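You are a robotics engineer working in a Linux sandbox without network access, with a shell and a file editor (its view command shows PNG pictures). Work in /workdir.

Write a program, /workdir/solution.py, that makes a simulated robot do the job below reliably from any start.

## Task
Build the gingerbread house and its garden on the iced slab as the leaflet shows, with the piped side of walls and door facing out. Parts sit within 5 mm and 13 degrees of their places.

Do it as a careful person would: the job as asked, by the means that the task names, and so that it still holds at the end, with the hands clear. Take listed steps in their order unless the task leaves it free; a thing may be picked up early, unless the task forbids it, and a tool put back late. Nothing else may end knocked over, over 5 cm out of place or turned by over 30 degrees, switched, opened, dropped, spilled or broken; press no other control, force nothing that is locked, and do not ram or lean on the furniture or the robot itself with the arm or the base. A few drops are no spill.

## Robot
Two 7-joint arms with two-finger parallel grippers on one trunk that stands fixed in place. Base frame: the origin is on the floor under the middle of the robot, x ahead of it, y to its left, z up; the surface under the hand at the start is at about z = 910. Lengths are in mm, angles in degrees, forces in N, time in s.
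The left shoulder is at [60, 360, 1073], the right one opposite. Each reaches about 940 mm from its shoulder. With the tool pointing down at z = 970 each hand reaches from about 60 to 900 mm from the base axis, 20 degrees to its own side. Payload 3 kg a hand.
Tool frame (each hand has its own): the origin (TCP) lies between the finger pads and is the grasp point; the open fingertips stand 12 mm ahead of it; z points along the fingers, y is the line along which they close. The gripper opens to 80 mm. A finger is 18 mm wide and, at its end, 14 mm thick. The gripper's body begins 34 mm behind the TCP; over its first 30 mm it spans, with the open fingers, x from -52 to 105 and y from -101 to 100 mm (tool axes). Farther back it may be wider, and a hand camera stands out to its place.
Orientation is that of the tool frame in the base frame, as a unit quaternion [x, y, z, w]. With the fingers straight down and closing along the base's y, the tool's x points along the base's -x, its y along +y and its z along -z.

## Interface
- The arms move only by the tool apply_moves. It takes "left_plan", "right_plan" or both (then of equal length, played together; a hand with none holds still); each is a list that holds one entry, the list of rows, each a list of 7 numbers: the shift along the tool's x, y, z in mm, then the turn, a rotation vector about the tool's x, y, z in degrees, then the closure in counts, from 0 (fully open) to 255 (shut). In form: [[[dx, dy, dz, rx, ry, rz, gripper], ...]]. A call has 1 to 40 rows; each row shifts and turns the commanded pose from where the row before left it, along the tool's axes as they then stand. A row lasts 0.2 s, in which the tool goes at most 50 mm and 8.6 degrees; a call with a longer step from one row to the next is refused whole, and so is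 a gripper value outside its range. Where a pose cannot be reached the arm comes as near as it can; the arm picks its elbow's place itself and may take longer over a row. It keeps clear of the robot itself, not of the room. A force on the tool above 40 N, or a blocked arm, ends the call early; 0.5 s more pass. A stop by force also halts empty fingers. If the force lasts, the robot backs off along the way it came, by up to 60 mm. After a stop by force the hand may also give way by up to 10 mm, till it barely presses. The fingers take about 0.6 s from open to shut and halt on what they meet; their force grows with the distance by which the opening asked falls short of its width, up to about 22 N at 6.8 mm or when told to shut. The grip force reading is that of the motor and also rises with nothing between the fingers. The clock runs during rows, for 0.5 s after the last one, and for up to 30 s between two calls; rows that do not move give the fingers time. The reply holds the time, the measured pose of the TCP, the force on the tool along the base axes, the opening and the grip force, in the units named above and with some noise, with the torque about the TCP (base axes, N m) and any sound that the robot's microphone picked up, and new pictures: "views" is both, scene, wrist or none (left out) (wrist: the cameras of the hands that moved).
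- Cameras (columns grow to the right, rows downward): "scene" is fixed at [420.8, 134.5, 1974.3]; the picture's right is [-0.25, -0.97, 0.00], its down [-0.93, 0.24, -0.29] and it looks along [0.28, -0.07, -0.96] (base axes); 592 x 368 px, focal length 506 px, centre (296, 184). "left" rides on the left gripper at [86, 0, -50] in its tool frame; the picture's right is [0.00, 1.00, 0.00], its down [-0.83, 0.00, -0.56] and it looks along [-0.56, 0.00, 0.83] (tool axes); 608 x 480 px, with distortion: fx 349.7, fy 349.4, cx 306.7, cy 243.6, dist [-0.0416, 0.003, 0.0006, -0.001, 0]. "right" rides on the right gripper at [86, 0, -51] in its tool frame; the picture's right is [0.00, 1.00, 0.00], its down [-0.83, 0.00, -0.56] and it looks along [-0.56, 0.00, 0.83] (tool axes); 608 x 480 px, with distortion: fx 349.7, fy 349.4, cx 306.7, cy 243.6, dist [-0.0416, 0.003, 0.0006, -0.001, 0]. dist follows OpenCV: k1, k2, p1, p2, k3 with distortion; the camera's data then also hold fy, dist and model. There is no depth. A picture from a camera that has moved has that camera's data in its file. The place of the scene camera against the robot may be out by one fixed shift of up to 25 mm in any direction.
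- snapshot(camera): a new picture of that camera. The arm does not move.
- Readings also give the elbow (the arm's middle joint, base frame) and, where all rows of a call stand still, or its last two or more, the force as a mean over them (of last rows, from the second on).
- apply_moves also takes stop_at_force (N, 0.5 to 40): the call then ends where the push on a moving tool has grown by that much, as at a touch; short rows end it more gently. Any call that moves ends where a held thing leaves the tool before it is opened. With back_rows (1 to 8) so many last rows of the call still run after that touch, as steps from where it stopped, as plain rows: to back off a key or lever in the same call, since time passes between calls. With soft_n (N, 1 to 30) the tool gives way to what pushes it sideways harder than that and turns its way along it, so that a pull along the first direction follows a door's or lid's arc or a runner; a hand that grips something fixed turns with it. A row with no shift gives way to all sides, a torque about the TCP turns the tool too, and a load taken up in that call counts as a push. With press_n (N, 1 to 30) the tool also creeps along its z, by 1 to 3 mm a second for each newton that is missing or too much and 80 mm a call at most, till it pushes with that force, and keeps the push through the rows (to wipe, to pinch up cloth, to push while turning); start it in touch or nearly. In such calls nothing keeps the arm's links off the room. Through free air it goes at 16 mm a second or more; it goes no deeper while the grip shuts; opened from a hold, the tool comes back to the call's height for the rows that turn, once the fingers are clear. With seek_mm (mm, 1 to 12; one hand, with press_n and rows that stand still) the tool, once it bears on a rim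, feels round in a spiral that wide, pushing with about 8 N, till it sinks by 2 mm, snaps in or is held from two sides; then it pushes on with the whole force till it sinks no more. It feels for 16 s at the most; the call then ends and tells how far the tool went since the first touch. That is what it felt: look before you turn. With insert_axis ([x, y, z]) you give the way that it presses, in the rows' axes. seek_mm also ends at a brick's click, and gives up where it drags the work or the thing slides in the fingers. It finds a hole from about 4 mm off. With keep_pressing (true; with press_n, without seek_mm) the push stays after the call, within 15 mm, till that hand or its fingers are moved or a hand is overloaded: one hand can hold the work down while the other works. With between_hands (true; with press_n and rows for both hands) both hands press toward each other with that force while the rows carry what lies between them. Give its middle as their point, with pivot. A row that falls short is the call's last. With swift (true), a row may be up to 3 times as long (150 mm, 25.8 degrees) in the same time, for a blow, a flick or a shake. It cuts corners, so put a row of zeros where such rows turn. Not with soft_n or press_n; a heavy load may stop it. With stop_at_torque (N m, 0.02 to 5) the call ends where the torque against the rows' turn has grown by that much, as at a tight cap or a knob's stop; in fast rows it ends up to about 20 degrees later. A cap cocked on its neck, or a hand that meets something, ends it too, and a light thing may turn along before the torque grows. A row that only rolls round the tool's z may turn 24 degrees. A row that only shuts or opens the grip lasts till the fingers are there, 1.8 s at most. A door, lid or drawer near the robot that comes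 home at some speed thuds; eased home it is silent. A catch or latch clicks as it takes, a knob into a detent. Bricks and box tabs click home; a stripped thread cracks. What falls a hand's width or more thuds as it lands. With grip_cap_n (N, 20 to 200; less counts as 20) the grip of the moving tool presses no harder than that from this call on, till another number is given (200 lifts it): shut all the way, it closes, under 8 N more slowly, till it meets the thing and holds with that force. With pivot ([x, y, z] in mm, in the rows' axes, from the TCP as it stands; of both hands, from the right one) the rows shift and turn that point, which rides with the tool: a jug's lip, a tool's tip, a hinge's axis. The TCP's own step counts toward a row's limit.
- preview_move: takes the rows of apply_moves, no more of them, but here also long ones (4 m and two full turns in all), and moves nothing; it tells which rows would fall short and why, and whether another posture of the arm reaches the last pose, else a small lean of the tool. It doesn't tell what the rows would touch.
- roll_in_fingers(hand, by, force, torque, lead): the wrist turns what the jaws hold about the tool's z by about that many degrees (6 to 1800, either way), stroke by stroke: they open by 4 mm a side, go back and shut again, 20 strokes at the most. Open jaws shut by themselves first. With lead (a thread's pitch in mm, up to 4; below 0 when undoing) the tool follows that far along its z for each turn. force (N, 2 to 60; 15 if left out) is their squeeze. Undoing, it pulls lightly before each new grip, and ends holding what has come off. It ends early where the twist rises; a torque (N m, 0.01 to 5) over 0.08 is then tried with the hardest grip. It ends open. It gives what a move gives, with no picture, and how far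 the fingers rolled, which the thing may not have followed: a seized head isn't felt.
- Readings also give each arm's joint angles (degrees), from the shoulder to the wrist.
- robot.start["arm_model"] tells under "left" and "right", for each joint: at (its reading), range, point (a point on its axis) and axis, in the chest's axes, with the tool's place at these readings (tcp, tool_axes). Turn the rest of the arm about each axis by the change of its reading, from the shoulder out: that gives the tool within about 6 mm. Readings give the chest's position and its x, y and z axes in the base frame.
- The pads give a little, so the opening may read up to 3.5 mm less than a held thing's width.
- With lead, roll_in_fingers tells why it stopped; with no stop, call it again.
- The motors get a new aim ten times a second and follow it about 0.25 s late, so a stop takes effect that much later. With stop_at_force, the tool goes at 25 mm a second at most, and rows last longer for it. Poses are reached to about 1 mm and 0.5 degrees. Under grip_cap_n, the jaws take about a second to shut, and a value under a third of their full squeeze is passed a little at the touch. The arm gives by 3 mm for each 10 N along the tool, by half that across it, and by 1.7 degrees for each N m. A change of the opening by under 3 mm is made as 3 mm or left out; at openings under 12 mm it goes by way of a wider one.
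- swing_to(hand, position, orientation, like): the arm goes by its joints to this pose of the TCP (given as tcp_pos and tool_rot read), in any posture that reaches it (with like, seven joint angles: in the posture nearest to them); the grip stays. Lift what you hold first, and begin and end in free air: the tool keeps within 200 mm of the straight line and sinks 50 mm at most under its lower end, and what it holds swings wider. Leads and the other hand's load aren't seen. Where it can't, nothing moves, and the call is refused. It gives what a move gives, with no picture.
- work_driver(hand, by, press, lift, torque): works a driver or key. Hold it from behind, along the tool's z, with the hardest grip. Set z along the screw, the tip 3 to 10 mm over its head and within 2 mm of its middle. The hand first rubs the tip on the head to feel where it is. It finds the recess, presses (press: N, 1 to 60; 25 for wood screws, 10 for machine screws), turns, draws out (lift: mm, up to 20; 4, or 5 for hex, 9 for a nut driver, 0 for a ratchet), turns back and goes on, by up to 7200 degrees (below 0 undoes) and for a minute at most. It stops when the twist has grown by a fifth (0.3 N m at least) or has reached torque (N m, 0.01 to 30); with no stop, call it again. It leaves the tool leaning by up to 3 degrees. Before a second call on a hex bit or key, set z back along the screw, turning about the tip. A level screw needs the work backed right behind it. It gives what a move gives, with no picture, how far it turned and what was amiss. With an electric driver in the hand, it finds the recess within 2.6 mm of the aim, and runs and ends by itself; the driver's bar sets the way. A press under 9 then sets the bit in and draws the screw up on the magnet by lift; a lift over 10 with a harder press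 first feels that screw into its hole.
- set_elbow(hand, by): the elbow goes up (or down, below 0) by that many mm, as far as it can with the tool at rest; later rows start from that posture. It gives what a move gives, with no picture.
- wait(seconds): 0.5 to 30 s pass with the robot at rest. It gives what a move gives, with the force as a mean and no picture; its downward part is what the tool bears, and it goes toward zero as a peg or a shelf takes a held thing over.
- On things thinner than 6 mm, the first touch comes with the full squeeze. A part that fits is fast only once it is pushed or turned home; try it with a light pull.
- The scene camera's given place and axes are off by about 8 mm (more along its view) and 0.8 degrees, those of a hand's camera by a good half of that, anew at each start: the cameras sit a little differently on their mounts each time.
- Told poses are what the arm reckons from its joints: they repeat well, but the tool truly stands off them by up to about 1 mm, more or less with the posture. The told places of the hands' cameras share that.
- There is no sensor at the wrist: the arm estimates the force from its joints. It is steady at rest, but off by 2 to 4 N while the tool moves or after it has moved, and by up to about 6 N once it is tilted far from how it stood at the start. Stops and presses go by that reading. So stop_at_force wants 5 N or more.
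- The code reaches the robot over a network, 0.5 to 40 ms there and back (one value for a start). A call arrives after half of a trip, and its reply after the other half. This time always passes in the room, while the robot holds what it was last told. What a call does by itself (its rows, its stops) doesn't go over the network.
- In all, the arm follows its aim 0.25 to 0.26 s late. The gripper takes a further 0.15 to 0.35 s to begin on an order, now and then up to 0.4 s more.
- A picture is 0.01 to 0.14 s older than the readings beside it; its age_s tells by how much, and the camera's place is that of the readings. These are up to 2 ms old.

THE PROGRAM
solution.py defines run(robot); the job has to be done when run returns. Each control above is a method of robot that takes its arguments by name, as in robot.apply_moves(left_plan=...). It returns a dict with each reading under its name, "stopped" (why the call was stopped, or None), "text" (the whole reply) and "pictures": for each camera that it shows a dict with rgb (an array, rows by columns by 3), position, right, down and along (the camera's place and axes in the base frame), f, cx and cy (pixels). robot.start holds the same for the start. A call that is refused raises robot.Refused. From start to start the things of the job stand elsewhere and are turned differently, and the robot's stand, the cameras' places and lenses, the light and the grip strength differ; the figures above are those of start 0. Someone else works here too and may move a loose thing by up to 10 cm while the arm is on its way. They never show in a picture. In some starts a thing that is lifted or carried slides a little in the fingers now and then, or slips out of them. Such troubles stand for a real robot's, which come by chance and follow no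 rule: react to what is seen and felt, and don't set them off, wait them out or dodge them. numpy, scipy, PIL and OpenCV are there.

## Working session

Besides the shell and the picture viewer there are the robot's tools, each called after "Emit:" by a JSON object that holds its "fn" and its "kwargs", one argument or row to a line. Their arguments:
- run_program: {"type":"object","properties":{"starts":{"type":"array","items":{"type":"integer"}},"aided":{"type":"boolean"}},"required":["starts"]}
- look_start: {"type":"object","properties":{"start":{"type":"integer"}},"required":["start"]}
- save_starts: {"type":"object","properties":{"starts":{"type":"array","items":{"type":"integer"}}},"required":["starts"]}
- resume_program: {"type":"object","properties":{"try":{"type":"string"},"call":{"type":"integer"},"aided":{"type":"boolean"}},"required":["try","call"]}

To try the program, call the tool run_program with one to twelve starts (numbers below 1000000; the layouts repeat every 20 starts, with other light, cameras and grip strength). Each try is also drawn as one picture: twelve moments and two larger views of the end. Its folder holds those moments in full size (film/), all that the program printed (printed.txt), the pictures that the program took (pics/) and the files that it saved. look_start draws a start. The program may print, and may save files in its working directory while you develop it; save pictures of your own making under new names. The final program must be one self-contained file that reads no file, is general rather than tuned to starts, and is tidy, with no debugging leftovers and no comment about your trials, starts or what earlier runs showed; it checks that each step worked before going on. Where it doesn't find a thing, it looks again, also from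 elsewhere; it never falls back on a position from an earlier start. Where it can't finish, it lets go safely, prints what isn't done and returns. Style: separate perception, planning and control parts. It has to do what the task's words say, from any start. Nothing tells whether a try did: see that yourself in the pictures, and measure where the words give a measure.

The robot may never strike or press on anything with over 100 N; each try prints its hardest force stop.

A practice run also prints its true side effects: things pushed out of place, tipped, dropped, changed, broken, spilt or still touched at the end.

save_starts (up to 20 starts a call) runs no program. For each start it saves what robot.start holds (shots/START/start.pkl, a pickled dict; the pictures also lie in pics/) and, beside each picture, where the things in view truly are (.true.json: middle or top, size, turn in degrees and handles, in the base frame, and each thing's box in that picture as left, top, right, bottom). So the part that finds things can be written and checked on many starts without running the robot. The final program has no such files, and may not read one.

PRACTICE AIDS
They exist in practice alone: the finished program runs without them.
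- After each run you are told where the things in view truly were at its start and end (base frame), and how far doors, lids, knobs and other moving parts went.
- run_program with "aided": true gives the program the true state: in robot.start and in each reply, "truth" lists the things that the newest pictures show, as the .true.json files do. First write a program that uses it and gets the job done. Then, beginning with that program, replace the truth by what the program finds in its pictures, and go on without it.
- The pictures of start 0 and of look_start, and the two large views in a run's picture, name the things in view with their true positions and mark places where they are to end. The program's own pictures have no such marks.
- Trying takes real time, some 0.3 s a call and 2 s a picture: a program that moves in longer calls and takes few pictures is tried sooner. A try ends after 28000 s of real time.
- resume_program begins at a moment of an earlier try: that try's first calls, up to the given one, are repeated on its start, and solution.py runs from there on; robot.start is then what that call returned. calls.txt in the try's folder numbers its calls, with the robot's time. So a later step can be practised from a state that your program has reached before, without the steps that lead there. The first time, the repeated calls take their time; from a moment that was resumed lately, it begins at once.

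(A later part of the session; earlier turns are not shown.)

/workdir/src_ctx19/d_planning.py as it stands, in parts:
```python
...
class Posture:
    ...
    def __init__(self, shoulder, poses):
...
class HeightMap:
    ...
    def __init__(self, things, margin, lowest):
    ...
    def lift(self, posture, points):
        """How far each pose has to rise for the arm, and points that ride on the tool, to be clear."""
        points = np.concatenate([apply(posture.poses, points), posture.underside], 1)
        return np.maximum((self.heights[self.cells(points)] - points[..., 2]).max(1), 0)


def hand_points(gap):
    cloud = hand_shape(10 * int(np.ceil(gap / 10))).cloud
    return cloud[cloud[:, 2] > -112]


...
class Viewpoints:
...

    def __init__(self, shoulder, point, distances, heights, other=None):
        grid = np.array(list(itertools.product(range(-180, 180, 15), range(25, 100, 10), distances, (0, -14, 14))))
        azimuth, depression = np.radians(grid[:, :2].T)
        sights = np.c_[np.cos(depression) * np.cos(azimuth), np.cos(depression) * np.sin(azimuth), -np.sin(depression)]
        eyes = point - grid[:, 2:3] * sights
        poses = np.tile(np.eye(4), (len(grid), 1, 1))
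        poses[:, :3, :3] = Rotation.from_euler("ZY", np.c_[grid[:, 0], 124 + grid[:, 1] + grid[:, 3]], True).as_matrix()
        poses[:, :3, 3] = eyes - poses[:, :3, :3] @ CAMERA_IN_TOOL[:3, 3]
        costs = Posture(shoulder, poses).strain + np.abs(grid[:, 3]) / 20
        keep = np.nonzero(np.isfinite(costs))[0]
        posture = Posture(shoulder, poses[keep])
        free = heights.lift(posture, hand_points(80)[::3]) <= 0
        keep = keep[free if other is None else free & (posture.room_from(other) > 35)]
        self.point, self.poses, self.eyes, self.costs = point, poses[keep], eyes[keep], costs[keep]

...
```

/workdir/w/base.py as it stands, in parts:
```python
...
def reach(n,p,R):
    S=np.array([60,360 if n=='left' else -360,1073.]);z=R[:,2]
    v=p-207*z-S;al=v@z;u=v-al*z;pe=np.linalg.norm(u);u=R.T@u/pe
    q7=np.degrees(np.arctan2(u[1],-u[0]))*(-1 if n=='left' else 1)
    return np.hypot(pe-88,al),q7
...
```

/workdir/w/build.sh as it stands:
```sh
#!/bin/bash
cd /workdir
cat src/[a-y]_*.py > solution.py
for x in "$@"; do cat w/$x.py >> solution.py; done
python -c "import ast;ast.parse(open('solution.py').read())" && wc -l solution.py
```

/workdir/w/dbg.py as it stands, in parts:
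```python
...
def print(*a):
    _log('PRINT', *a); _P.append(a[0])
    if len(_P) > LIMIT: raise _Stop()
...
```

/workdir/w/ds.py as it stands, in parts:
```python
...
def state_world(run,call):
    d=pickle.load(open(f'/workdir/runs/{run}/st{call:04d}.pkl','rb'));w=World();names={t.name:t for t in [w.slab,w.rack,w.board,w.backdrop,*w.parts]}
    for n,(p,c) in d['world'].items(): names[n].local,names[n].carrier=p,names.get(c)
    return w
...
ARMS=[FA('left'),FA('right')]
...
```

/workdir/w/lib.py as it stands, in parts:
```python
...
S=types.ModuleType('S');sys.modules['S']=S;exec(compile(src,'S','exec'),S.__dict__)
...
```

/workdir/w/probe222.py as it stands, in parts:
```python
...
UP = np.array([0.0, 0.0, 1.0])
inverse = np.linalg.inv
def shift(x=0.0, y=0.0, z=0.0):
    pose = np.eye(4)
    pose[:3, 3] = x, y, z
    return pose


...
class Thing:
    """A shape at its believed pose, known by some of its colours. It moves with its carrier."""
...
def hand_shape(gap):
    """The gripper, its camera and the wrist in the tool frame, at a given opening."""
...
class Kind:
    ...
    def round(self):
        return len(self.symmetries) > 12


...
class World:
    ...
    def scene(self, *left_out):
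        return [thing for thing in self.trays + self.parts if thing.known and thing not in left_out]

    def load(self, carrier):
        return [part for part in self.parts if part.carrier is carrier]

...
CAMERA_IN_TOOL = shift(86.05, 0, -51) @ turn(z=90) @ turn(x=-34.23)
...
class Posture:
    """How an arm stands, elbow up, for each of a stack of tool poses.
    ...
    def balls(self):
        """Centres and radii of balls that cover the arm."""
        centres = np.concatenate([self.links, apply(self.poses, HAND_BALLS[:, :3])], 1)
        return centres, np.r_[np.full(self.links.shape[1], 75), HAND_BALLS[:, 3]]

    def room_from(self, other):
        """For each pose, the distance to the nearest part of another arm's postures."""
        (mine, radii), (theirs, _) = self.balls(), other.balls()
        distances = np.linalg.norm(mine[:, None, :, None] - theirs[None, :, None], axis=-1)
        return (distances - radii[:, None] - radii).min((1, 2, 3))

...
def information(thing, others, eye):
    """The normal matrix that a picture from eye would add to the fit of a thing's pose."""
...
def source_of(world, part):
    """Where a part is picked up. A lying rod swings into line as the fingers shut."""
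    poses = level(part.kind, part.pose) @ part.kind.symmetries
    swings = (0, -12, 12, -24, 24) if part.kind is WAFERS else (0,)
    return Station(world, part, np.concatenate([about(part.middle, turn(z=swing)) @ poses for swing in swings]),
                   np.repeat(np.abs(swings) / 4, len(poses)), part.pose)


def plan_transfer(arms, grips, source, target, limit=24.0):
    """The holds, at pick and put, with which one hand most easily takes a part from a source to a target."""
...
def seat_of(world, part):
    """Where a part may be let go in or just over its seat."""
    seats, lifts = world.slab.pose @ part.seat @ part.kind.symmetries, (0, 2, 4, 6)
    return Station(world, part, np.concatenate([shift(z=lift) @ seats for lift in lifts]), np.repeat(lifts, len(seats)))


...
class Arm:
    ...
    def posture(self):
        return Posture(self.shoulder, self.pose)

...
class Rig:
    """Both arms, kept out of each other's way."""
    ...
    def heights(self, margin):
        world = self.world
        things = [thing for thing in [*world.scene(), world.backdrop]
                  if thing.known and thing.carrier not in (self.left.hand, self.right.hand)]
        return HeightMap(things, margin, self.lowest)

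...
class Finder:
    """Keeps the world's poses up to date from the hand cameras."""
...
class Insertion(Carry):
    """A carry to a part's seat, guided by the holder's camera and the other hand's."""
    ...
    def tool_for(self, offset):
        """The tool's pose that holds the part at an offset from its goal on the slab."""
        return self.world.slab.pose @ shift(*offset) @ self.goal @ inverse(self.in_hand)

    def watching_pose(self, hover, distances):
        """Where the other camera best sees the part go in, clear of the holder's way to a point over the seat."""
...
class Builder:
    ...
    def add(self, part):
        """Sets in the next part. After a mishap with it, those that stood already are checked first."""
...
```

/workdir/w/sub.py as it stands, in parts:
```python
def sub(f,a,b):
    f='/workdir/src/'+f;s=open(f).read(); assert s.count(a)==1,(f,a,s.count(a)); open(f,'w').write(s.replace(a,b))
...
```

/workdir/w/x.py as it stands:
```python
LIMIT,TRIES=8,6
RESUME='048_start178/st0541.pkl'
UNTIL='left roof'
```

```bash
cd /workdir && grep -l "meet the other arm" runs/*/printed.txt runs/*/log.txt runs/*/moves.txt 2>/dev/null | wc -l; grep -h "meet the other arm" runs/0[3-5]*/printed.txt runs/0[3-5]*/log.txt 2>/dev/null | cut -c1-220 | head -20; echo; grep -H "passed its limit" runs/0[2-5]*/printed.txt runs/0[2-5]*/log.txt 2>/dev/null | cut -c1-200 | head -20; ls runs | wc -l; cat w/ds.py | head -60
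```

```text
19
left hand out of reach, approached as far as the arm can: row 5 (row 5: the arm would meet the other arm; short by 9.0 mm and 0.0 degrees)
[1594 976s]    TEXT ['left hand out of reach, approached as far as the arm can: row 8 (row 8: the arm would meet the other arm; short by 6.0 mm and 4.0 degrees)']
[1232 629s]    TEXT ['left hand out of reach, approached as far as the arm can: row 9 (row 9: the arm would meet the other arm; short by 4.0 mm and 2.0 degrees)']
[825 285s]    TEXT ['left hand out of reach, approached as far as the arm can: row 9 (row 9: the arm would meet the other arm; short by 4.0 mm and 2.0 degrees)']
[930 321s]    TEXT ['right hand out of reach, approached as far as the arm can: row 4 (row 4: the arm would meet the other arm; short by 12.0 mm and 3.0 degrees)']
[773 178s]    TEXT ['left hand out of reach, approached as far as the arm can: row 8 (row 8: the arm would meet the other arm; short by 6.0 mm and 4.0 degrees)']
[801 219s]    TEXT ['left hand out of reach, approached as far as the arm can: row 7 (row 7: the arm would meet the other arm; short by 6.0 mm and 3.0 degrees)']
[1077 309s]    TEXT ['right hand out of reach, approached as far as the arm can: row 5 (row 5: the arm would meet the other arm; short by 19.0 mm and 6.0 degrees)']
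[655 44s]    TEXT ['right hand out of reach, approached as far as the arm can: row 17 (row 17: the arm would meet the other arm; short by 3.0 mm and 0.0 degrees)']
[656 44s] PRINT Setback (lowering the star gable): the right arm did not arrive (right hand out of reach, approached as far as the arm can: row 17 (row 17: the arm would meet the other arm; short by 3.0 mm and 0.0 degree
[658 45s]    TEXT ['right hand out of reach, approached as far as the arm can: row 7 (row 7: the arm would meet the other arm; short by 3.0 mm and 0.0 degrees)']
[659 45s] PRINT Setback (lowering the star gable): the right arm did not arrive (right hand out of reach, approached as far as the arm can: row 7 (row 7: the arm would meet the other arm; short by 3.0 mm and 0.0 degrees)

runs/057_start222/printed.txt:Setback (set in the right fence): the left arm did not arrive (stopped in row 1 (left hand): the force on the tool passed its limit at 53 N (the readings are from after t
runs/023_start122/log.txt:[1080 396s]    TEXT ['stopped in row 4 (left hand): the force on the tool passed its limit at 40 N (the readings are from after the stop); the commanded pose is now the measu
runs/027_start134/log.txt:[1010 295s]    TEXT ['stopped in row 3 (left hand): the force on the tool passed its limit at 40 N (the readings are from after the stop); the commanded pose is now the measu
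runs/027_start135/log.txt:[1091 297s]    TEXT ['stopped in row 3 (left hand): the force on the tool passed its limit at 40 N (the readings are from after the stop); the commanded pose is now the measu
runs/028_start155/log.txt:[95 60s]    TEXT ['stopped in row 8 (left hand): the force on the tool passed its limit at 40 N (the readings are from after the stop); the commanded pose is now the measured
runs/028_start155/log.txt:[108 63s]    TEXT ['stopped in row 8 (left hand): the force on the tool passed its limit at 40 N (the readings are from after the stop); the commanded pose is now the measure
145
"loads the shots that dbg.py saved in a run folder"
from lib import *
def world_of(d):
    w=World();names={t.name:t for t in [w.slab,w.rack,w.board,w.backdrop,*w.parts]}
    for n,(p,c) in d['world'].items(): names[n].local=p
    for n,(p,c) in d['world'].items():
        if c in names: names[n].put_on(names[c])
    return w
class Run:
        s.d={int(f[-7:-4]):f for f in glob.glob(f'/workdir/runs/{path}/s[0-9]*.pkl')}
        s.cams={'left':Camera(),'right':Camera()}
        s.last=s.raw(max(s.d))
        for c,(m,g) in zip(s.cams.values(),s.last['mounts']): c.mount.value=m;c.gains=g
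    def raw(s,n): return pickle.load(open(s.d[n],'rb'))
    def world(s,n=None): return world_of(s.last if n is None else s.raw(n))
    def shot(s,n):
        d=s.raw(n);p=dict(d['picture']);p['rgb']=cv2.imdecode(d['jpg'],1)
        sh=Shot(p,s.cams[d['side']],[Thing('hand',hand_shape(round(g)),pose=q) for g,q in d['hands']]);sh.n=n
        return sh
def crop(shot,point,h=60,scale=3,things=(),img=None):
    im=np.uint8(shot.rgb[:,:,::-1]) if img is None else np.uint8(np.dstack([img]*3)*255)
    im=cv2.resize(im,None,fx=scale,fy=scale,interpolation=cv2.INTER_CUBIC)
    for t in things:
        for c in t.colours:
            l,_=outline(t,c,[],shot.pose[:3,3])
            for p in shot.project(apply(t.pose,l)): cv2.circle(im,tuple(np.int32((p+.5)*scale)),1,(255,0,255),-1)
    c=np.int32(shot.project(np.array(point,float))*scale);H=h*scale
    im=cv2.copyMakeBorder(im,H,H,H,H,0);c=np.clip(c,0,[im.shape[1]-2*H,im.shape[0]-2*H])
    return cv2.rotate(im[c[1]:c[1]+2*H,c[0]:c[0]+2*H],cv2.ROTATE_180)
def recal(st):
    r=Run(f'008_start{st}');m,P=pickle.load(open('recal.pkl','rb'))[st]
    for k,c in r.cams.items(): c.mount.value=m[k]
    w=r.world();w.slab.pose=P
    return r,w
def plan_view(shot,frame,xr,yr,z,s=3,shape=None):
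    a=np.arange(yr[1],yr[0],-1/s);b=np.arange(xr[1],xr[0],-1/s);A,B=np.meshgrid(a,b)
    uv=shot.project(apply(frame,np.dstack([B,A,A*0+z]))).astype('f4')
    im=np.uint8(np.clip(cv2.remap(shot.rgb,uv[...,0],uv[...,1],cv2.INTER_CUBIC),0,255))[:,:,::-1].copy()
    for v in range(int(yr[0])//20*20+20,int(yr[1]),20): x=int((yr[1]-v)*s);cv2.putText(im,str(v),(x-10,im.shape[0]-12),0,.35,(255,0,0));cv2.line(im,(x,im.shape[0]-8),(x,im.shape[0]),(255,0,0))
    for v in range(int(xr[0])//20*20+20,int(xr[1]),20): y=int((xr[1]-v)*s);cv2.putText(im,str(v),(9,y+3),0,.35,(255,0,0));cv2.line(im,(0,y),(8,y),(255,0,0))
    if shape:
        for c,p in shape.pieces:
            cv2.polylines(im,[cv2.convexHull(np.int32(np.c_[(yr[1]-p[:,1])*s,(xr[1]-p[:,0])*s]))],True,(0,255,0),1)
    return im
def refit_tray(w,tray,shots):
    parts=w.load(tray);pieces=[(c,apply(p.local,k)) for p in parts for c,k in p.shape.pieces]
    t=Thing('t',Shape(tray.shape.pieces+pieces),('brown','green'),tray.pose);u=Unknown(t,[10,10,.5,0,0,4]);fit([u],shots,[],(8,4,3,2));tray.pose=t.pose
    t.colours=('wood','brown','green');u2=Unknown(t,[.01]*6);fit([u2],shots,[],(4,2));return u,u2
def state_world(run,call):
    d=pickle.load(open(f'/workdir/runs/{run}/st{call:04d}.pkl','rb'));w=World();names={t.name:t for t in [w.slab,w.rack,w.board,w.backdrop,*w.parts]}
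    for n,(p,c) in d['world'].items(): names[n].local,names[n].carrier=p,names.get(c)
    return w
class FA:
    def __init__(s,side): s.side=side;s.shoulder=np.array([60,360 if side=='left' else -360,1073.])
ARMS=[FA('left'),FA('right')]
def show(plan): return [f'{h.arm.side} g{h.grip.cost:.1f} c{h.cost:.1f} gap{h.gap} {h.part[:3,3]} z{h.tool[:3,2]}' for h in plan] if plan else None
```

```bash
cd /workdir && grep -n "HAND_BALLS\b" src/*.py | head -3; grep -n "HAND_BALLS =" -A4 src/*.py; grep -n "^STANDOFF\|STANDOFF =" src/*.py; grep -n "def hand_shape" -A32 src/*.py | cut -d- -f3- | cut -c1-150; cd w; python3 - <<'EOF'
from ds import *
def P(p,q):
    T=shift(*p);T[:3,:3]=Rotation.from_quat(q).as_matrix();return T
R=Posture(ARMS[1].shoulder,P((482.5,-257.3,1128.2),(-0.375,0.909,0.07,0.168)))
L0=P((609.9,-130.5,946.7),(0.666,0.733,0.091,-0.1))
for d in (0,10,20,30,38,47,60,70):
    L=Posture(ARMS[0].shoulder,L0@shift(z=-d))
    (a,r),(b,_)=L.balls(),R.balls()
    D=np.linalg.norm(a[0][:,None]-b[0][None],axis=-1)-r[:,None]-r
    print(d,L.room_from(R).round(1),np.unravel_index(D.argmin(),D.shape),L.reach.round(),L.swivel.round())
EOF
cd ..; grep -l "meet the other arm" runs/*/log.txt | tr '\n' ' '; ls runs/05[0-5]* -d | head -20; head -c 700 $(ls runs/04*/moves.txt | tail -1)
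```

```text
src/d_planning.py:9:HAND_BALLS = np.array([(0, y, -70, 45) for y in (-68, -23, 23, 68)]
src/d_planning.py:57:        centres = np.concatenate([self.links, apply(self.poses, HAND_BALLS[:, :3])], 1)
src/d_planning.py:58:        return centres, np.r_[np.full(self.links.shape[1], 75), HAND_BALLS[:, 3]]
src/d_planning.py:9:HAND_BALLS = np.array([(0, y, -70, 45) for y in (-68, -23, 23, 68)]
src/d_planning.py-10-                      + [(88, 0, -70, 32), (0, 0, -15, 45), (0, 0, -140, 55), (0, 0, -215, 62)], float)
src/d_planning.py-11-SHUT_TIP = box((-9, 9), (-14, 14), (FINGERTIP,))
src/d_planning.py-12-PUSH_PLAY = 4.0
src/d_planning.py-13-UNDERSIDE = unit(box((-1, 0, 1), (-1, 0, 1), (-1,)))
src/d_planning.py:6:STANDOFF = 60.0
src/b_kit.py:122:def hand_shape(gap):
    """The gripper, its camera and the wrist in the tool frame, at a given opening."""
    y = gap / 2
    fingers = mirrored([
        ("hand", box((-9, 9), (y, y + 14), (-6, 12))),
        ("hand", np.vstack([box((-9, 9), (y, y + 14), (-6,)), box((-10.5, 10.5), (y + 8, y + 26), (-24, -36))]))])
    camera = [(x, y, z) for x, z in ((70, -70), (82, -87), (107, -70), (95, -52)) for y in (-19, 19)]
    return Shape(fingers + [("hand", corners) for corners in (
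        np.vstack([box((-18, 18), (-98, 98), (-34,)), box((-23, 23), (-102, 102), (-45, -110))]),
        box((-52, -20), (-19, 19), (-46, -88)),
        np.array(camera, float),
        np.vstack([box((20,), (-7, 7), (-92, -104)), box((80,), (-7, 7), (-70, -82))]),
        lathe([(48, -100), (48, -260)], 8))])


@dataclass(frozen=True, eq=False)
class Grip:
    """A way to hold a part: the tool's pose in the part's frame."""
    pose: np.ndarray
    width: float
    cost: float


@dataclass(frozen=True, eq=False)
class Span:
    """A place where a part can be pinched at all, and by how much the fingers may tilt there."""
    closing: np.ndarray
    width: float
    middle: tuple
    tilt: int = 45


@dataclass(frozen=True, eq=False)
0 [37.8] (np.int64(5), np.int64(11)) [699.] [10.]
10 [37.1] (np.int64(5), np.int64(11)) [702.] [10.]
20 [37.] (np.int64(5), np.int64(11)) [705.] [10.]
30 [37.4] (np.int64(5), np.int64(11)) [709.] [10.]
38 [38.2] (np.int64(5), np.int64(11)) [712.] [10.]
47 [39.5] (np.int64(5), np.int64(11)) [715.] [10.]
60 [40.2] (np.int64(5), np.int64(8)) [720.] [10.]
70 [35.3] (np.int64(6), np.int64(11)) [724.] [10.]
runs/010_start60/log.txt runs/010_start66/log.txt runs/010_start73/log.txt runs/015_start60/log.txt runs/015_start85/log.txt runs/015_start87/log.txt runs/016_start106/log.txt runs/017_start107/log.txt runs/019_start102/log.txt runs/019_start113/log.txt runs/027_start129/log.txt runs/035_start137/log.txt runs/035_start145/log.txt runs/038_start160/log.txt runs/038_start165/log.txt runs/038_start168/log.txt runs/048_start184/log.txt runs/055_start178/log.txt runs/050_start176
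runs/051_start176
runs/052_start176
runs/053_start176
runs/054_start176
runs/055_start178
118 left 16 [-1.35  0.74 -2.    0.01 -0.34 -0.16] [654.9 293.3 964. ] [ 0.8 -0.9  1.1] 79.6 0.1 [  4  15   3 115  -1  50  11] 
119 left 4 [-0.95 -0.64  0.4   0.01 -0.34 -0.16] [654.6 291.9 947.6] [ 0.5 -1.1 -0.7] 79.6 0.0 [  4  17   3 116  -1  47  12] 
120 left 10 [-0.74  0.58 -4.2  -0.01  0.23 -0.16] [654.3 293.1 942.2] [ 0.5 -1.3  0. ] 79.6 0.0 [  4  17   3 115  -1  47  12] stopped in row 9 (left hand): 
121 left 3 [ 0.41  0.03 -3.    0.01 -0.23  0.  ] [653.9 293.1 942.2] [ 0.5 -0.9  4.6] 79.6 0.1 [  4  17   3 116  -1  47  12] 
122 left 3 [ 0.  0. -3.  0.  0.  0.] [653.9 293.1 942.2] [-1.  -1.  10.2] 79.6 0.1 [  4  17   3 116  -1  47  12] 
123 left 3 [ 0.    0.   -2.27  0.   -0.11  0.  ] [
```

```bash
cd /workdir && for r in 027_start129 035_start137 035_start145 038_start160 038_start165 038_start168 048_start184 055_start178; do echo "== $r"; grep -m1 -B5 -A2 "meet the other arm" runs/$r/log.txt | cut -c1-170; done; ls runs/048_start184 | head -20; cat w/dbg.py | head -90
```

```text
== 027_start129
[466 115s]   opening right 23 22.4 0.1
[468 115s]   opening right 36 36.5 0.0
[472 116s]   fit [133, 134] left roof panel 220/302+274/292 d[-0.23  0.64  0.32 -1.37  0.05  0.36] slab 291/292+181/182 d[ 0.01 -0.48 -0.   -0.    0.   -0.3 ]
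[472 116s]   IN PLACE left roof panel True [1.25 1.52] [-0.49  1.1   0.32] belief-truth [-0.12  0.72  0.43] size [50.0, 110.0, 24.0]
[472 116s] ===== set in the wafer roll
[473 116s]    TEXT ['left hand out of reach, approached as far as the arm can: row 11 (row 11: the arm would meet the other arm; short by 20.0 mm and 7.0 degrees)']
[473 116s] PRINT Setback (set in the wafer roll): the left arm did not arrive (out of reach).
[473 116s] ===== set in the wafer roll
== 035_start137
[1587 976s]   opening right 39 39.2 0.1
[1591 976s]   fit [477, 478] yellow gumdrop 20/23+27/27 d[-0.    0.24  0.31 -0.73 -0.51 -1.05] slab 232/240+285/302 d[ 0.05 -0.08  0.    0.    0.    0.01]
[1591 976s]   IN PLACE yellow gumdrop True [0.46 0.89] [-0.07  0.33  0.31] 
[1591 976s] ===== push the slab back
[1591 976s] ===== check the house
[1594 976s]    TEXT ['left hand out of reach, approached as far as the arm can: row 8 (row 8: the arm would meet the other arm; short by 6.0 mm and 4.0 degrees)']
[1606 978s]   fit [479, 480, 481, 482, 483, 484] slab 275/289+278/279+298/302+293/297+303/307+288/296 d[-0.19  0.32 -0.   -0.    0.    0.  ]
[1606 980s]   fit [479, 480, 481, 482, 483, 484] plain gable 59/65+78/84+85/90+83/87+79/85+42/48 d[-0.07 -0.15 -0.03 -0.05  0.06 -0.04] slab 274/289+278/279+297/302+293/2
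== 035_start145
[1225 628s]   opening right 39 38.6 0.0
[1229 629s]   fit [353, 354] yellow gumdrop 17/22+25/25 d[-0.32 -0.77  0.29 -1.38  0.63  0.05] slab 257/259+254/266 d[ 0.03 -0.1  -0.    0.    0.   -0.01]
[1229 629s]   IN PLACE yellow gumdrop True [0.81 1.52] [-0.32 -0.68  0.29] 
[1229 629s] ===== push the slab back
[1229 629s] ===== check the house
[1232 629s]    TEXT ['left hand out of reach, approached as far as the arm can: row 9 (row 9: the arm would meet the other arm; short by 4.0 mm and 2.0 degrees)']
[1244 632s]   fit [355, 356, 357, 358, 359, 360] slab 272/275+292/295+288/301+303/309+275/280+237/243 d[ 0.15 -0.12  0.    0.    0.    0.03]
[1244 633s]   fit [355, 356, 357, 358, 359, 360] plain gable 35/41+32/38+37/38+23/24+38/40+15/21 d[ 0.12  0.03 -0.11  0.13  0.1   0.27] slab 270/273+291/294+287/301+303/3
== 038_start160
[818 284s]   opening right 39 39.4 0.0
[822 284s]   fit [227, 228] yellow gumdrop 18/23+22/22 d[-0.63 -0.42  0.18 -1.54  2.89 -0.27] slab 230/233+240/278 d[-0.05 -0.    0.    0.    0.    0.02]
[822 284s]   IN PLACE yellow gumdrop True [0.75 3.28] [-0.64 -0.36  0.18] 
[822 284s] ===== push the slab back
[822 284s] ===== check the house
[825 285s]    TEXT ['left hand out of reach, approached as far as the arm can: row 9 (row 9: the arm would meet the other arm; short by 4.0 mm and 2.0 degrees)']
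[838 287s]   fit [229, 230, 231, 232, 233, 234] slab 241/255+260/277+255/273+272/282+266/290+241/256 d[ 0.07  0.08 -0.   -0.   -0.   -0.  ]
[838 289s]   fit [229, 230, 231, 232, 233, 234] plain gable 23/31+29/31+27/28+11/14+23/29+11/17 d[-0.15 -0.55 -0.33 -0.09  0.01 -0.23] slab 241/255+260/277+255/273+272/28
== 038_start165
[766 177s]   opening right 39 38.4 0.0
[770 178s]   fit [214, 215] yellow gumdrop 24/25+23/23 d[-0.66 -0.82  0.34 -4.04  1.87 -1.42] slab 235/244+158/173 d[ 0.02 -0.1   0.    0.   -0.   -0.01]
[770 178s]   IN PLACE yellow gumdrop True [1.05 4.45] [-0.67 -0.73  0.34] 
[770 178s] ===== push the slab back
[770 178s] ===== check the house
[773 178s]    TEXT ['left hand out of reach, approached as far as the arm can: row 8 (row 8: the arm would meet the other arm; short by 6.0 mm and 4.0 degrees)']
[786 180s]   fit [216, 217, 218, 219, 220, 221] slab 234/251+242/253+242/261+244/250+246/258+244/284 d[0.24 0.17 0.   0.   0.   0.01]
[786 182s]   fit [216, 217, 218, 219, 220, 221] plain gable 31/36+30/32+24/24+18/19+30/32+12/14 d[-1.01 -0.42 -0.08 -0.02 -0.06 -0.19] slab 238/255+247/257+242/261+244/25
== 038_start168
[794 218s]   opening right 39 38.6 0.0
[798 218s]   fit [220, 221] yellow gumdrop 17/22+26/26 d[-0.51 -0.68  0.41 -1.69  0.82  1.07] slab 219/233+157/175 d[-0.01 -0.14  0.    0.    0.    0.  ]
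[798 218s]   IN PLACE yellow gumdrop True [0.85 1.88] [-0.49 -0.55  0.41] belief-truth [  0.36 -70.79  -0.59] size [22.0, 21.0, 24.0]
[798 218s] ===== push the slab back
[798 218s] ===== check the house
[801 219s]    TEXT ['left hand out of reach, approached as far as the arm can: row 7 (row 7: the arm would meet the other arm; short by 6.0 mm and 3.0 degrees)']
[814 221s]   fit [222, 223, 224, 225, 226, 227] slab 235/253+238/251+241/253+251/259+251/260+265/297 d[-0.19  0.27 -0.   -0.    0.   -0.  ]
[814 223s]   fit [222, 223, 224, 225, 226, 227] plain gable 26/34+29/32+25/29+14/16+26/30+7/12 d[ 0.15  0.27 -0.41 -0.1   0.2   0.4 ] slab 234/252+238/251+241/252+251/259
== 048_start184
[1070 308s]   opening left 65 64.8 0.0
[1072 308s]   opening left 78 77.8 0.1
[1076 308s]   fit [302, 303] left fence 68/105+135/141 d[-0.4  -0.33  0.09 -0.07  1.12  0.15] slab 114/118+123/135 d[ 0.04  0.13  0.    0.   -0.   -0.03]
[1076 308s]   IN PLACE left fence True [0.7  1.13] [-0.48 -0.51  0.09] belief-truth [0.13 0.68 0.09] size [60.0, 7.0, 38.0]
[1076 308s] ===== set in the left stick
[1077 309s]    TEXT ['right hand out of reach, approached as far as the arm can: row 5 (row 5: the arm would meet the other arm; short by 19.0 mm and 6.0 degrees)']
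[1083 309s]   recognise [304, 305] left stick 0.79 52/66 39/48 49/78 [ 667.03 -174.77  952.95] x [ 1.   -0.03  0.  ] z [-0. -0.  1.] belief-truth [ 0.03  0.23 -0.05] size
[1083 310s]   plan left stick | right g0.0 c0.0 gap28 at[ 0.  0. 49.] z[ 0.  0. -1.] | right g0.0 c0.6 gap28 at[ 0.  0. 49.] z[ 0. -0. -1.]
== 055_start178
[642 43s]   plan star gable | left g0.0 c0.0 gap25 at[ 0.  0. 72.] z[ 0.27 -0.   -0.96] | left g0.0 c0.0 gap25 at[ 0.  0. 72.] z[ 0.  0. -1.]
[644 44s]   fit [187, 188, 189, 190] star gable 84/96+156/198+103/115+107/113 d[ 0.04 -0.14 -0.07 -0.06  0.    0.01]
[646 44s]   opening left 25 25.1 0.2
[648 44s]   feel left short 0.8 [3.9 0.7 2.2]
[650 44s]   opening left 0 6.1 36.5
[655 44s]    TEXT ['right hand out of reach, approached as far as the arm can: row 17 (row 17: the arm would meet the other arm; short by 3.0 mm and 0.0 degrees)']
[656 44s] PRINT Setback (lowering the star gable): the right arm did not arrive (right hand out of reach, approached as far as the arm can: row 17 (row 17: the arm would 
[658 45s]    TEXT ['right hand out of reach, approached as far as the arm can: row 7 (row 7: the arm would meet the other arm; short by 3.0 mm and 0.0 degrees)']
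calls.txt
film
film.png
log.txt
moves.txt
pics
printed.txt
s001.pkl
s002.pkl
s003.pkl
s004.pkl
s005.pkl
s006.pkl
s007.pkl
s008.pkl
s009.pkl
s010.pkl
s011.pkl
s012.pkl
s013.pkl


# ---- debugging aids
import pickle as _pk, time as _time, traceback as _tb
np.set_printoptions(precision=2, suppress=True, linewidth=200)
_N = dict(call=0, shot=0, truth={}, part=None)
_F = open('log.txt', 'w')
def _log(*a): _F.write(' '.join([f"[{_N['call']} {_time.process_time():.0f}s]", *map(str, a)]) + '\n'); _F.flush()
_print = print
_P = []
class _Stop(Exception): pass
LIMIT, RESUME, DROPS, UNTIL, SKIP, TRIES, FROM = 9, None, {}, None, (), 4, None
def print(*a):
    _log('PRINT', *a); _P.append(a[0])
    if len(_P) > LIMIT: raise _Stop()
class _Spy:
    def __init__(s, r): s.r = r; s.start = r.start; s.Refused = r.Refused; s.last = r.start
    def __getattr__(s, n):
        def f(**k):
            _N['call'] += 1
            rep = getattr(s.r, n)(**k)
            if rep.get('truth'): _N['truth'] = rep['truth']
            if n != 'snapshot':
                s.last = rep
                t = [l[:260] for l in rep.get('text', '').split('\n') if l and not l.startswith(('left_', 'right_', 'chest', 't:', 'left joints allow', 'right joints allow', 'stops so far', 'truth'))]
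                if t: _log('   TEXT', t)
            return rep
        return f
_rig_init = Rig.__init__
def _ri(s, robot, world): _rig_init(s, _Spy(robot), world); _N['rig'] = s
Rig.__init__ = _ri
_shot = Rig.shot
def _sh(s, arm, picture=None):
    picture = picture or s.robot.snapshot(camera=arm.side)["pictures"][arm.side]
    shot = _shot(s, arm, picture); _N['shot'] += 1; shot.n = _N['shot']
    w = s.world
    _pk.dump(dict(jpg=cv2.imencode('.jpg', np.asarray(picture['rgb']), [cv2.IMWRITE_JPEG_QUALITY, 97, cv2.IMWRITE_JPEG_SAMPLING_FACTOR, cv2.IMWRITE_JPEG_SAMPLING_FACTOR_444])[1],
        picture={k: v for k, v in picture.items() if k != 'rgb'}, side=arm.side, call=_N['call'], truth=_N['truth'],
        hands=[(a.gap, a.pose) for a in s.arms], mounts=[(a.camera.mount.value, a.camera.gains) for a in s.arms],
        world={t.name: (t.pose, t.carrier.name if t.carrier else None) for t in w.scene() + [w.backdrop] if t.known}), open(f's{shot.n:03d}.pkl', 'wb'))
    return shot
Rig.shot = _sh
_fit = fit
def fit(unknowns, shots, scene, *a, **k):
    r = _fit(unknowns, shots, scene, *a, **k)
    if not _N.get('quiet'): _log('  fit', [getattr(s, 'n', 0) for s in shots], *[f'{u.thing.name} ' + '+'.join(f'{sum(m.matched for m in u.matches if m.shot is s)}/{sum(m.expected for m in u.matches if m.shot is s)}' for s in shots) + f' d{u.offset.value}' for u in unknowns])
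    else: _N['quiet'].append(f'{unknowns[0].matched}/{unknowns[0].expected}')
    return r
def _true(part):
    T = _N['truth']; T = T.get('things', []) if isinstance(T, dict) else T
    T = [t for t in T if 'centre' in t and part.name.split()[-1] in t['name']]
    if not T or not part.known: return ''
    t = min(T, key=lambda t: np.linalg.norm(t['centre'] - part.middle))
    return f"belief-truth {part.middle - t['centre']} size {t.get('size')}"
def _wrap(cls, name, after=None, before=None):
    f = getattr(cls, name)
    def g(s, *a, **k):
        if before: before(s, *a, **k)
        r = f(s, *a, **k)
        if after: after(s, r, *a, **k)
        return r
    setattr(cls, name, g)
def _q(s, r, part, shots, guesses):
    q = _N.pop('quiet'); _log('  recognise', [x.n for x in shots], part.name, f'{r:.2f}', *q[1:], part.middle, 'x', part.pose[:3, 0], 'z', part.pose[:3, 2], _true(part))
_wrap(Finder, 'recognise', _q, lambda s, *a: _N.__setitem__('quiet', ['']))
_wrap(Carry, "measure", lambda s, r, *a, **k: _log('  measured', untwist(inverse(s.world.slab.pose @ s.goal) @ s.part.pose) if hasattr(s, 'goal') else '', 'in hand', untwist(s.part.local @ s.grip.pose), _true(s.part)))
_wrap(Finder, 'in_place', lambda s, r, part, shots: _log('  IN PLACE', part.name, r, np.array(misfit(part, s.world.slab.pose @ part.seat)), apply(part.local, part.shape.middle) - apply(part.seat, part.shape.middle), _true(part)))
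_wrap(Arm, 'feel_way', lambda s, r, *a, **k: _log('  feel', s.side, f'short {r:.1f}', s.force))
_wrap(Arm, 'play', lambda s, r, poses, **k: _M.write(f"{_N['call']} {s.side} {len(poses)} {untwist(inverse(poses[-1]) @ s.pose) if poses else None} {s.pose[:3, 3]} {s.force} {s.gap} {s.rig.robot.last[s.side + '_finger_force']} {s.joints.round().astype(int)} {str(r)[:30] if r else ''}\n"))
_M = open('moves.txt', 'w', buffering=1)
_wrap(Arm, 'press', lambda s, r, *a, **k: _log('  press', s.side, s.force, s.pose[:3, 3]))
_wrap(Arm, 'set_opening', lambda s, r, gap: gap != 80 and _log('  opening', s.side, gap, s.gap, s.rig.robot.last[s.side + '_finger_force']))
_wrap(Builder, 'plan', lambda s, t, part, target: _log('  plan', part.name, *([f'| {h.arm.side} g{h.grip.cost:.1f} c{h.cost:.1f} gap{h.gap} at{h.grip.pose[:3, 3]} z{h.tool[:3, 2]}' for h in t] if t else ['NONE'])))
_wrap(Arm, 'holds', lambda s, r, *a: (not r or s.grip_force < 5) and _log('  holds', s.side, r, a, s.gap, s.grip_force))
_wrap(Slider, 'relocate', lambda s, r, move: _log('  slid', s.tray.name, move, s.moved, heading(s.tray.pose[:3, 0])))
_persist = persist
def _things(w): return [w.slab, w.rack, w.board, w.backdrop, *w.parts]
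def _save(what):
    b = _N['builder']; _N['step'] = _N.get('step', 0) + 1
    _pk.dump(dict(what=what, call=_N['call'], shot=_N['shot'], world={t.name: (t.local, t.carrier.name if t.carrier else None) for t in _things(b.world)},
        arms=[(a.camera.mount.value, a.camera.gains, a.closure) for a in b.rig.arms], moved=b.slab.moved, mishap=b.mishap,
        start={k: b.rig.robot.start[k] for k in ('arm_model', 'chest position')}), open(f"st{_N['call']:04d}.pkl", 'wb'))
def persist(what, attempts, step, *a):
    if attempts < 6: return _persist(what, attempts, step, *a)
    if UNTIL and UNTIL in what: raise _Stop()
    if any(k in what for k in SKIP): return True
    def logged(*a): _log('=====', what); _save(what); step(*a)
    if not _persist(what, TRIES, logged, *a): print('FAILED', what); _N['builder'].mishap = False; _BAD.append(what)
    return True
_BAD = []
```

```bash
cd /workdir/w && cat sub.py | head -20; cat > e48.py <<'EOF'
from sub import *
sub('d_planning.py', '''        free = heights.lift(posture, hand_points(80)[::3]) <= 0
        keep = keep[free if other is None else free & (posture.room_from(other) > 35)]
''', '''        room = posture.room_from(other)
        costs[keep] += np.maximum(AMPLE_ROOM - room, 0) / 20
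        keep = keep[(heights.lift(posture, hand_points(80)[::3]) <= 0) & (room > 35)]
''')
sub('d_planning.py', 'def __init__(self, shoulder, point, distances, heights, other=None):', 'def __init__(self, shoulder, point, distances, heights, other):')
sub('d_planning.py', 'STANDOFF = 60.0\n', 'STANDOFF, AMPLE_ROOM = 60.0, 85.0\n')
EOF
grep -n "Viewpoints(" ../src/*.py; cat lib.py | head -20; ls ../runs/038_start160/st*.pkl | wc -l; ls ../shots | head -3
```

```text
def sub(f,a,b):
    f='/workdir/src/'+f;s=open(f).read(); assert s.count(a)==1,(f,a,s.count(a)); open(f,'w').write(s.replace(a,b))
def between(f,a,b,new):
    f='/workdir/src/'+f;s=open(f).read(); assert s.count(a)==1,(f,a,s.count(a)); i=s.index(a);j=s.index(b,i+1) if b else len(s); open(f,'w').write(s[:i]+new+s[j:])
../src/e_control.py:268:        views = Viewpoints(arm.shoulder, point, distances, self.heights(22), Posture(other.shoulder, avoided))
import glob,pickle,json,time,sys
src=''.join(open(f).read() for f in sorted(glob.glob('/workdir/src/[a-y]_*.py')))
import types
S=types.ModuleType('S');sys.modules['S']=S;exec(compile(src,'S','exec'),S.__dict__)
globals().update({k:v for k,v in S.__dict__.items() if not k.startswith('__')})
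np.set_printoptions(precision=2,suppress=True,linewidth=170)
def load(pat): return [pickle.load(open(f,'rb')) for f in sorted(glob.glob(pat))]
def mkshot(p,cam,gap=80):
    s=Shot(p,cam);s.hands=[Thing('hand',hand_shape(round(p.get('gap',gap))),pose=s.told@inverse(CAMERA_IN_TOOL))];return s
def draw(shot,unknowns,scale=2,crop=None,rot=True):
    im=cv2.resize(np.uint8(shot.rgb[:,:,::-1]),None,fx=scale,fy=scale,interpolation=cv2.INTER_CUBIC)
    for u in unknowns:
        for m in u.matches:
            if m.shot is not shot: continue
            for p,r in zip(shot.project(apply(u.thing.pose,m.local)),m.residuals()):
                cv2.circle(im,tuple(np.int32((p+.5)*scale-.5+.5)),1,(0,255,0) if abs(r)<.6 else (255,255,0) if abs(r)<1.2 else (255,0,255),-1)
    if crop is not None:
        c=np.int32(shot.project(crop[0])*scale);h=crop[1];im=cv2.copyMakeBorder(im,h,h,h,h,0);c=np.clip(c,0,[im.shape[1]-2*h,im.shape[0]-2*h]);im=im[c[1]:c[1]+2*h,c[0]:c[0]+2*h]
    return cv2.rotate(im,cv2.ROTATE_180) if rot else im
def tile(ims,cols,out):
27
0
1
10
```

```bash
cd /workdir/w && python3 e48.py && cat > t48.py <<'EOF'
from ds import *
class Robot:
    start=pickle.load(open('/workdir/shots/0/start.pkl','rb'))
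    class Refused(Exception): pass
for run in sys.argv[1:]:
    print('==',run)
    seen=set()
    for f in sorted(glob.glob(f'/workdir/runs/{run}/st*.pkl')):
        d=pickle.load(open(f,'rb'))
        if not d['what'].startswith('set in') or d['what'] in seen: continue
        seen.add(d['what'])
        w=state_world(run,d['call']);part=next(p for p in w.parts if d['what']=='set in the '+p.name)
        if not part.known: continue
        rig=Rig(Robot,w);fi=Finder(rig)
        for a in rig.arms: a.hand.pose=a.rest
        plan=plan_transfer(rig.arms,part.kind.grips,source_of(w,part),seat_of(w,part),12)
        if not plan: print(part.name,'no direct plan');continue
        ins=Insertion(fi,part,plan);arm=ins.arm
        arm.hand.pose=shift(z=20)@ins.source.tool;arm.gap=ins.grip.width;arm.hand.shape=hand_shape(round(arm.gap))
        part.carrier,part.local=arm.hand,inverse(ins.grip.pose)
        out=[]
        for ample in (0,85):
            S.AMPLE_ROOM=ample
            try: post=ins.watching_pose(part.stages[0]+20*UP,(230,280,340))
            except Setback: out.append('none');continue
            tools=[ins.tool_for(s) for s in part.stages]
            room=Posture(ins.watcher.shoulder,post).room_from(Posture(arm.shoulder,np.array(tools+[tools[-1]@shift(z=-60)]))).min()
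            eye=(post@CAMERA_IN_TOOL)[:3,3];lever=np.r_[1,1,1,np.full(3,np.radians(part.shape.radius))]**2;ds=[]
            for t in tools:
                th=Thing(part.name,part.shape,part.colours,t@part.local);ot=[*w.scene(part),Thing('hand',arm.hand.shape,pose=t)]
                N=np.diag(np.array([5,5,5,8,8,8])**-2.)+information(th,ot,(t@CAMERA_IN_TOOL)[:3,3])+information(th,ot,eye)
                ds.append(np.sqrt(np.diag(inverse(N))@lever))
            out.append(f'room {room:4.0f} doubt {np.exp(np.log(ds).mean()):.2f}')
        print(f'{part.name:18s} {arm.side:5s}',' -> '.join(out))
EOF
(timeout 500 python3 t48.py 038_start160 > t48a.txt 2>&1 & timeout 500 python3 t48.py 038_start165 > t48b.txt 2>&1; wait); paste t48a.txt t48b.txt | cut -c1-170
```

```text
== 038_start160	== 038_start165
plain gable        left  room   51 doubt 0.39 -> room  115 doubt 0.44	plain gable        left  room  111 doubt 0.54 -> room  111 doubt 0.54
star gable         left  room   99 doubt 0.62 -> room   99 doubt 0.62	star gable         left  room  101 doubt 0.60 -> room  101 doubt 0.60
left side wall     left  room   45 doubt 1.23 -> room   83 doubt 1.28	left side wall     left  room   42 doubt 1.19 -> room   81 doubt 1.22
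right side wall    left  room   73 doubt 0.81 -> room   73 doubt 0.81	right side wall    left  room   61 doubt 0.77 -> room   85 doubt 0.83
chimney            right room   61 doubt 0.67 -> room   83 doubt 0.73	chimney            right room   62 doubt 0.70 -> room   85 doubt 0.72
door               left  room   48 doubt 2.77 -> room   64 doubt 2.55	door               left  room   50 doubt 2.68 -> room   66 doubt 2.56
right roof panel   right room   60 doubt 0.26 -> room  113 doubt 0.28	right roof panel   right room   59 doubt 0.26 -> room  113 doubt 0.28
left roof panel    right room   40 doubt 0.59 -> room   52 doubt 0.59	left roof panel    right room   39 doubt 0.59 -> room   51 doubt 0.59
wafer roll         right room   57 doubt 6.87 -> room   73 doubt 7.43	wafer roll         right room   58 doubt 6.71 -> room   75 doubt 7.38
green tree         left  room  128 doubt 0.68 -> room  128 doubt 0.68	green tree         left  room  101 doubt 0.69 -> room  101 doubt 0.69
white tree         left  room   62 doubt 1.48 -> room   62 doubt 1.48	white tree         left  room   60 doubt 1.28 -> room   71 doubt 1.28
red gumdrop        right room   45 doubt 2.10 -> room   77 doubt 2.21	red gumdrop        right room   45 doubt 2.19 -> room   79 doubt 2.38
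green gumdrop      right room   62 doubt 1.43 -> room  115 doubt 1.38	green gumdrop      right room  104 doubt 1.46 -> room  104 doubt 1.46
yellow gumdrop     right room   63 doubt 1.47 -> room   87 doubt 1.52	yellow gumdrop     right room   80 doubt 1.39 -> room   85 doubt 1.58
right fence        left  room   39 doubt 0.94 -> room   59 doubt 0.99	right fence        left  room   38 doubt 0.97 -> room   58 doubt 0.98
left fence         left  room   54 doubt 0.56 -> room   71 doubt 0.53	left fence         left  room   50 doubt 0.56 -> room   72 doubt 0.53
left stick         right room  116 doubt 3.88 -> room  116 doubt 3.88	left stick         right room   64 doubt 3.82 -> room  116 doubt 3.98
right stick        right room   36 doubt 3.45 -> room   87 doubt 3.67	right stick        right room   62 doubt 4.16 -> room   85 doubt 4.02
```

```bash
cd /workdir && w/build.sh && awk 'length>120' solution.py | wc -l && python3 -c "import solution" && diff w/clean_v3.py solution.py; cp solution.py w/clean_v4.py; grep -n "open(\|pickle\|truth\|imwrite" solution.py | head
```

```text
2573 solution.py
0
899c899
< STANDOFF = 60.0
---
> STANDOFF, AMPLE_ROOM = 60.0, 85.0
1056c1056
<     def __init__(self, shoulder, point, distances, heights, other=None):
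---
>     def __init__(self, shoulder, point, distances, heights, other):
1067,1068c1067,1069
<         free = heights.lift(posture, hand_points(80)[::3]) <= 0
<         keep = keep[free if other is None else free & (posture.room_from(other) > 35)]
---
>         room = posture.room_from(other)
>         costs[keep] += np.maximum(AMPLE_ROOM - room, 0) / 20
>         keep = keep[(heights.lift(posture, hand_points(80)[::3]) <= 0) & (room > 35)]
```

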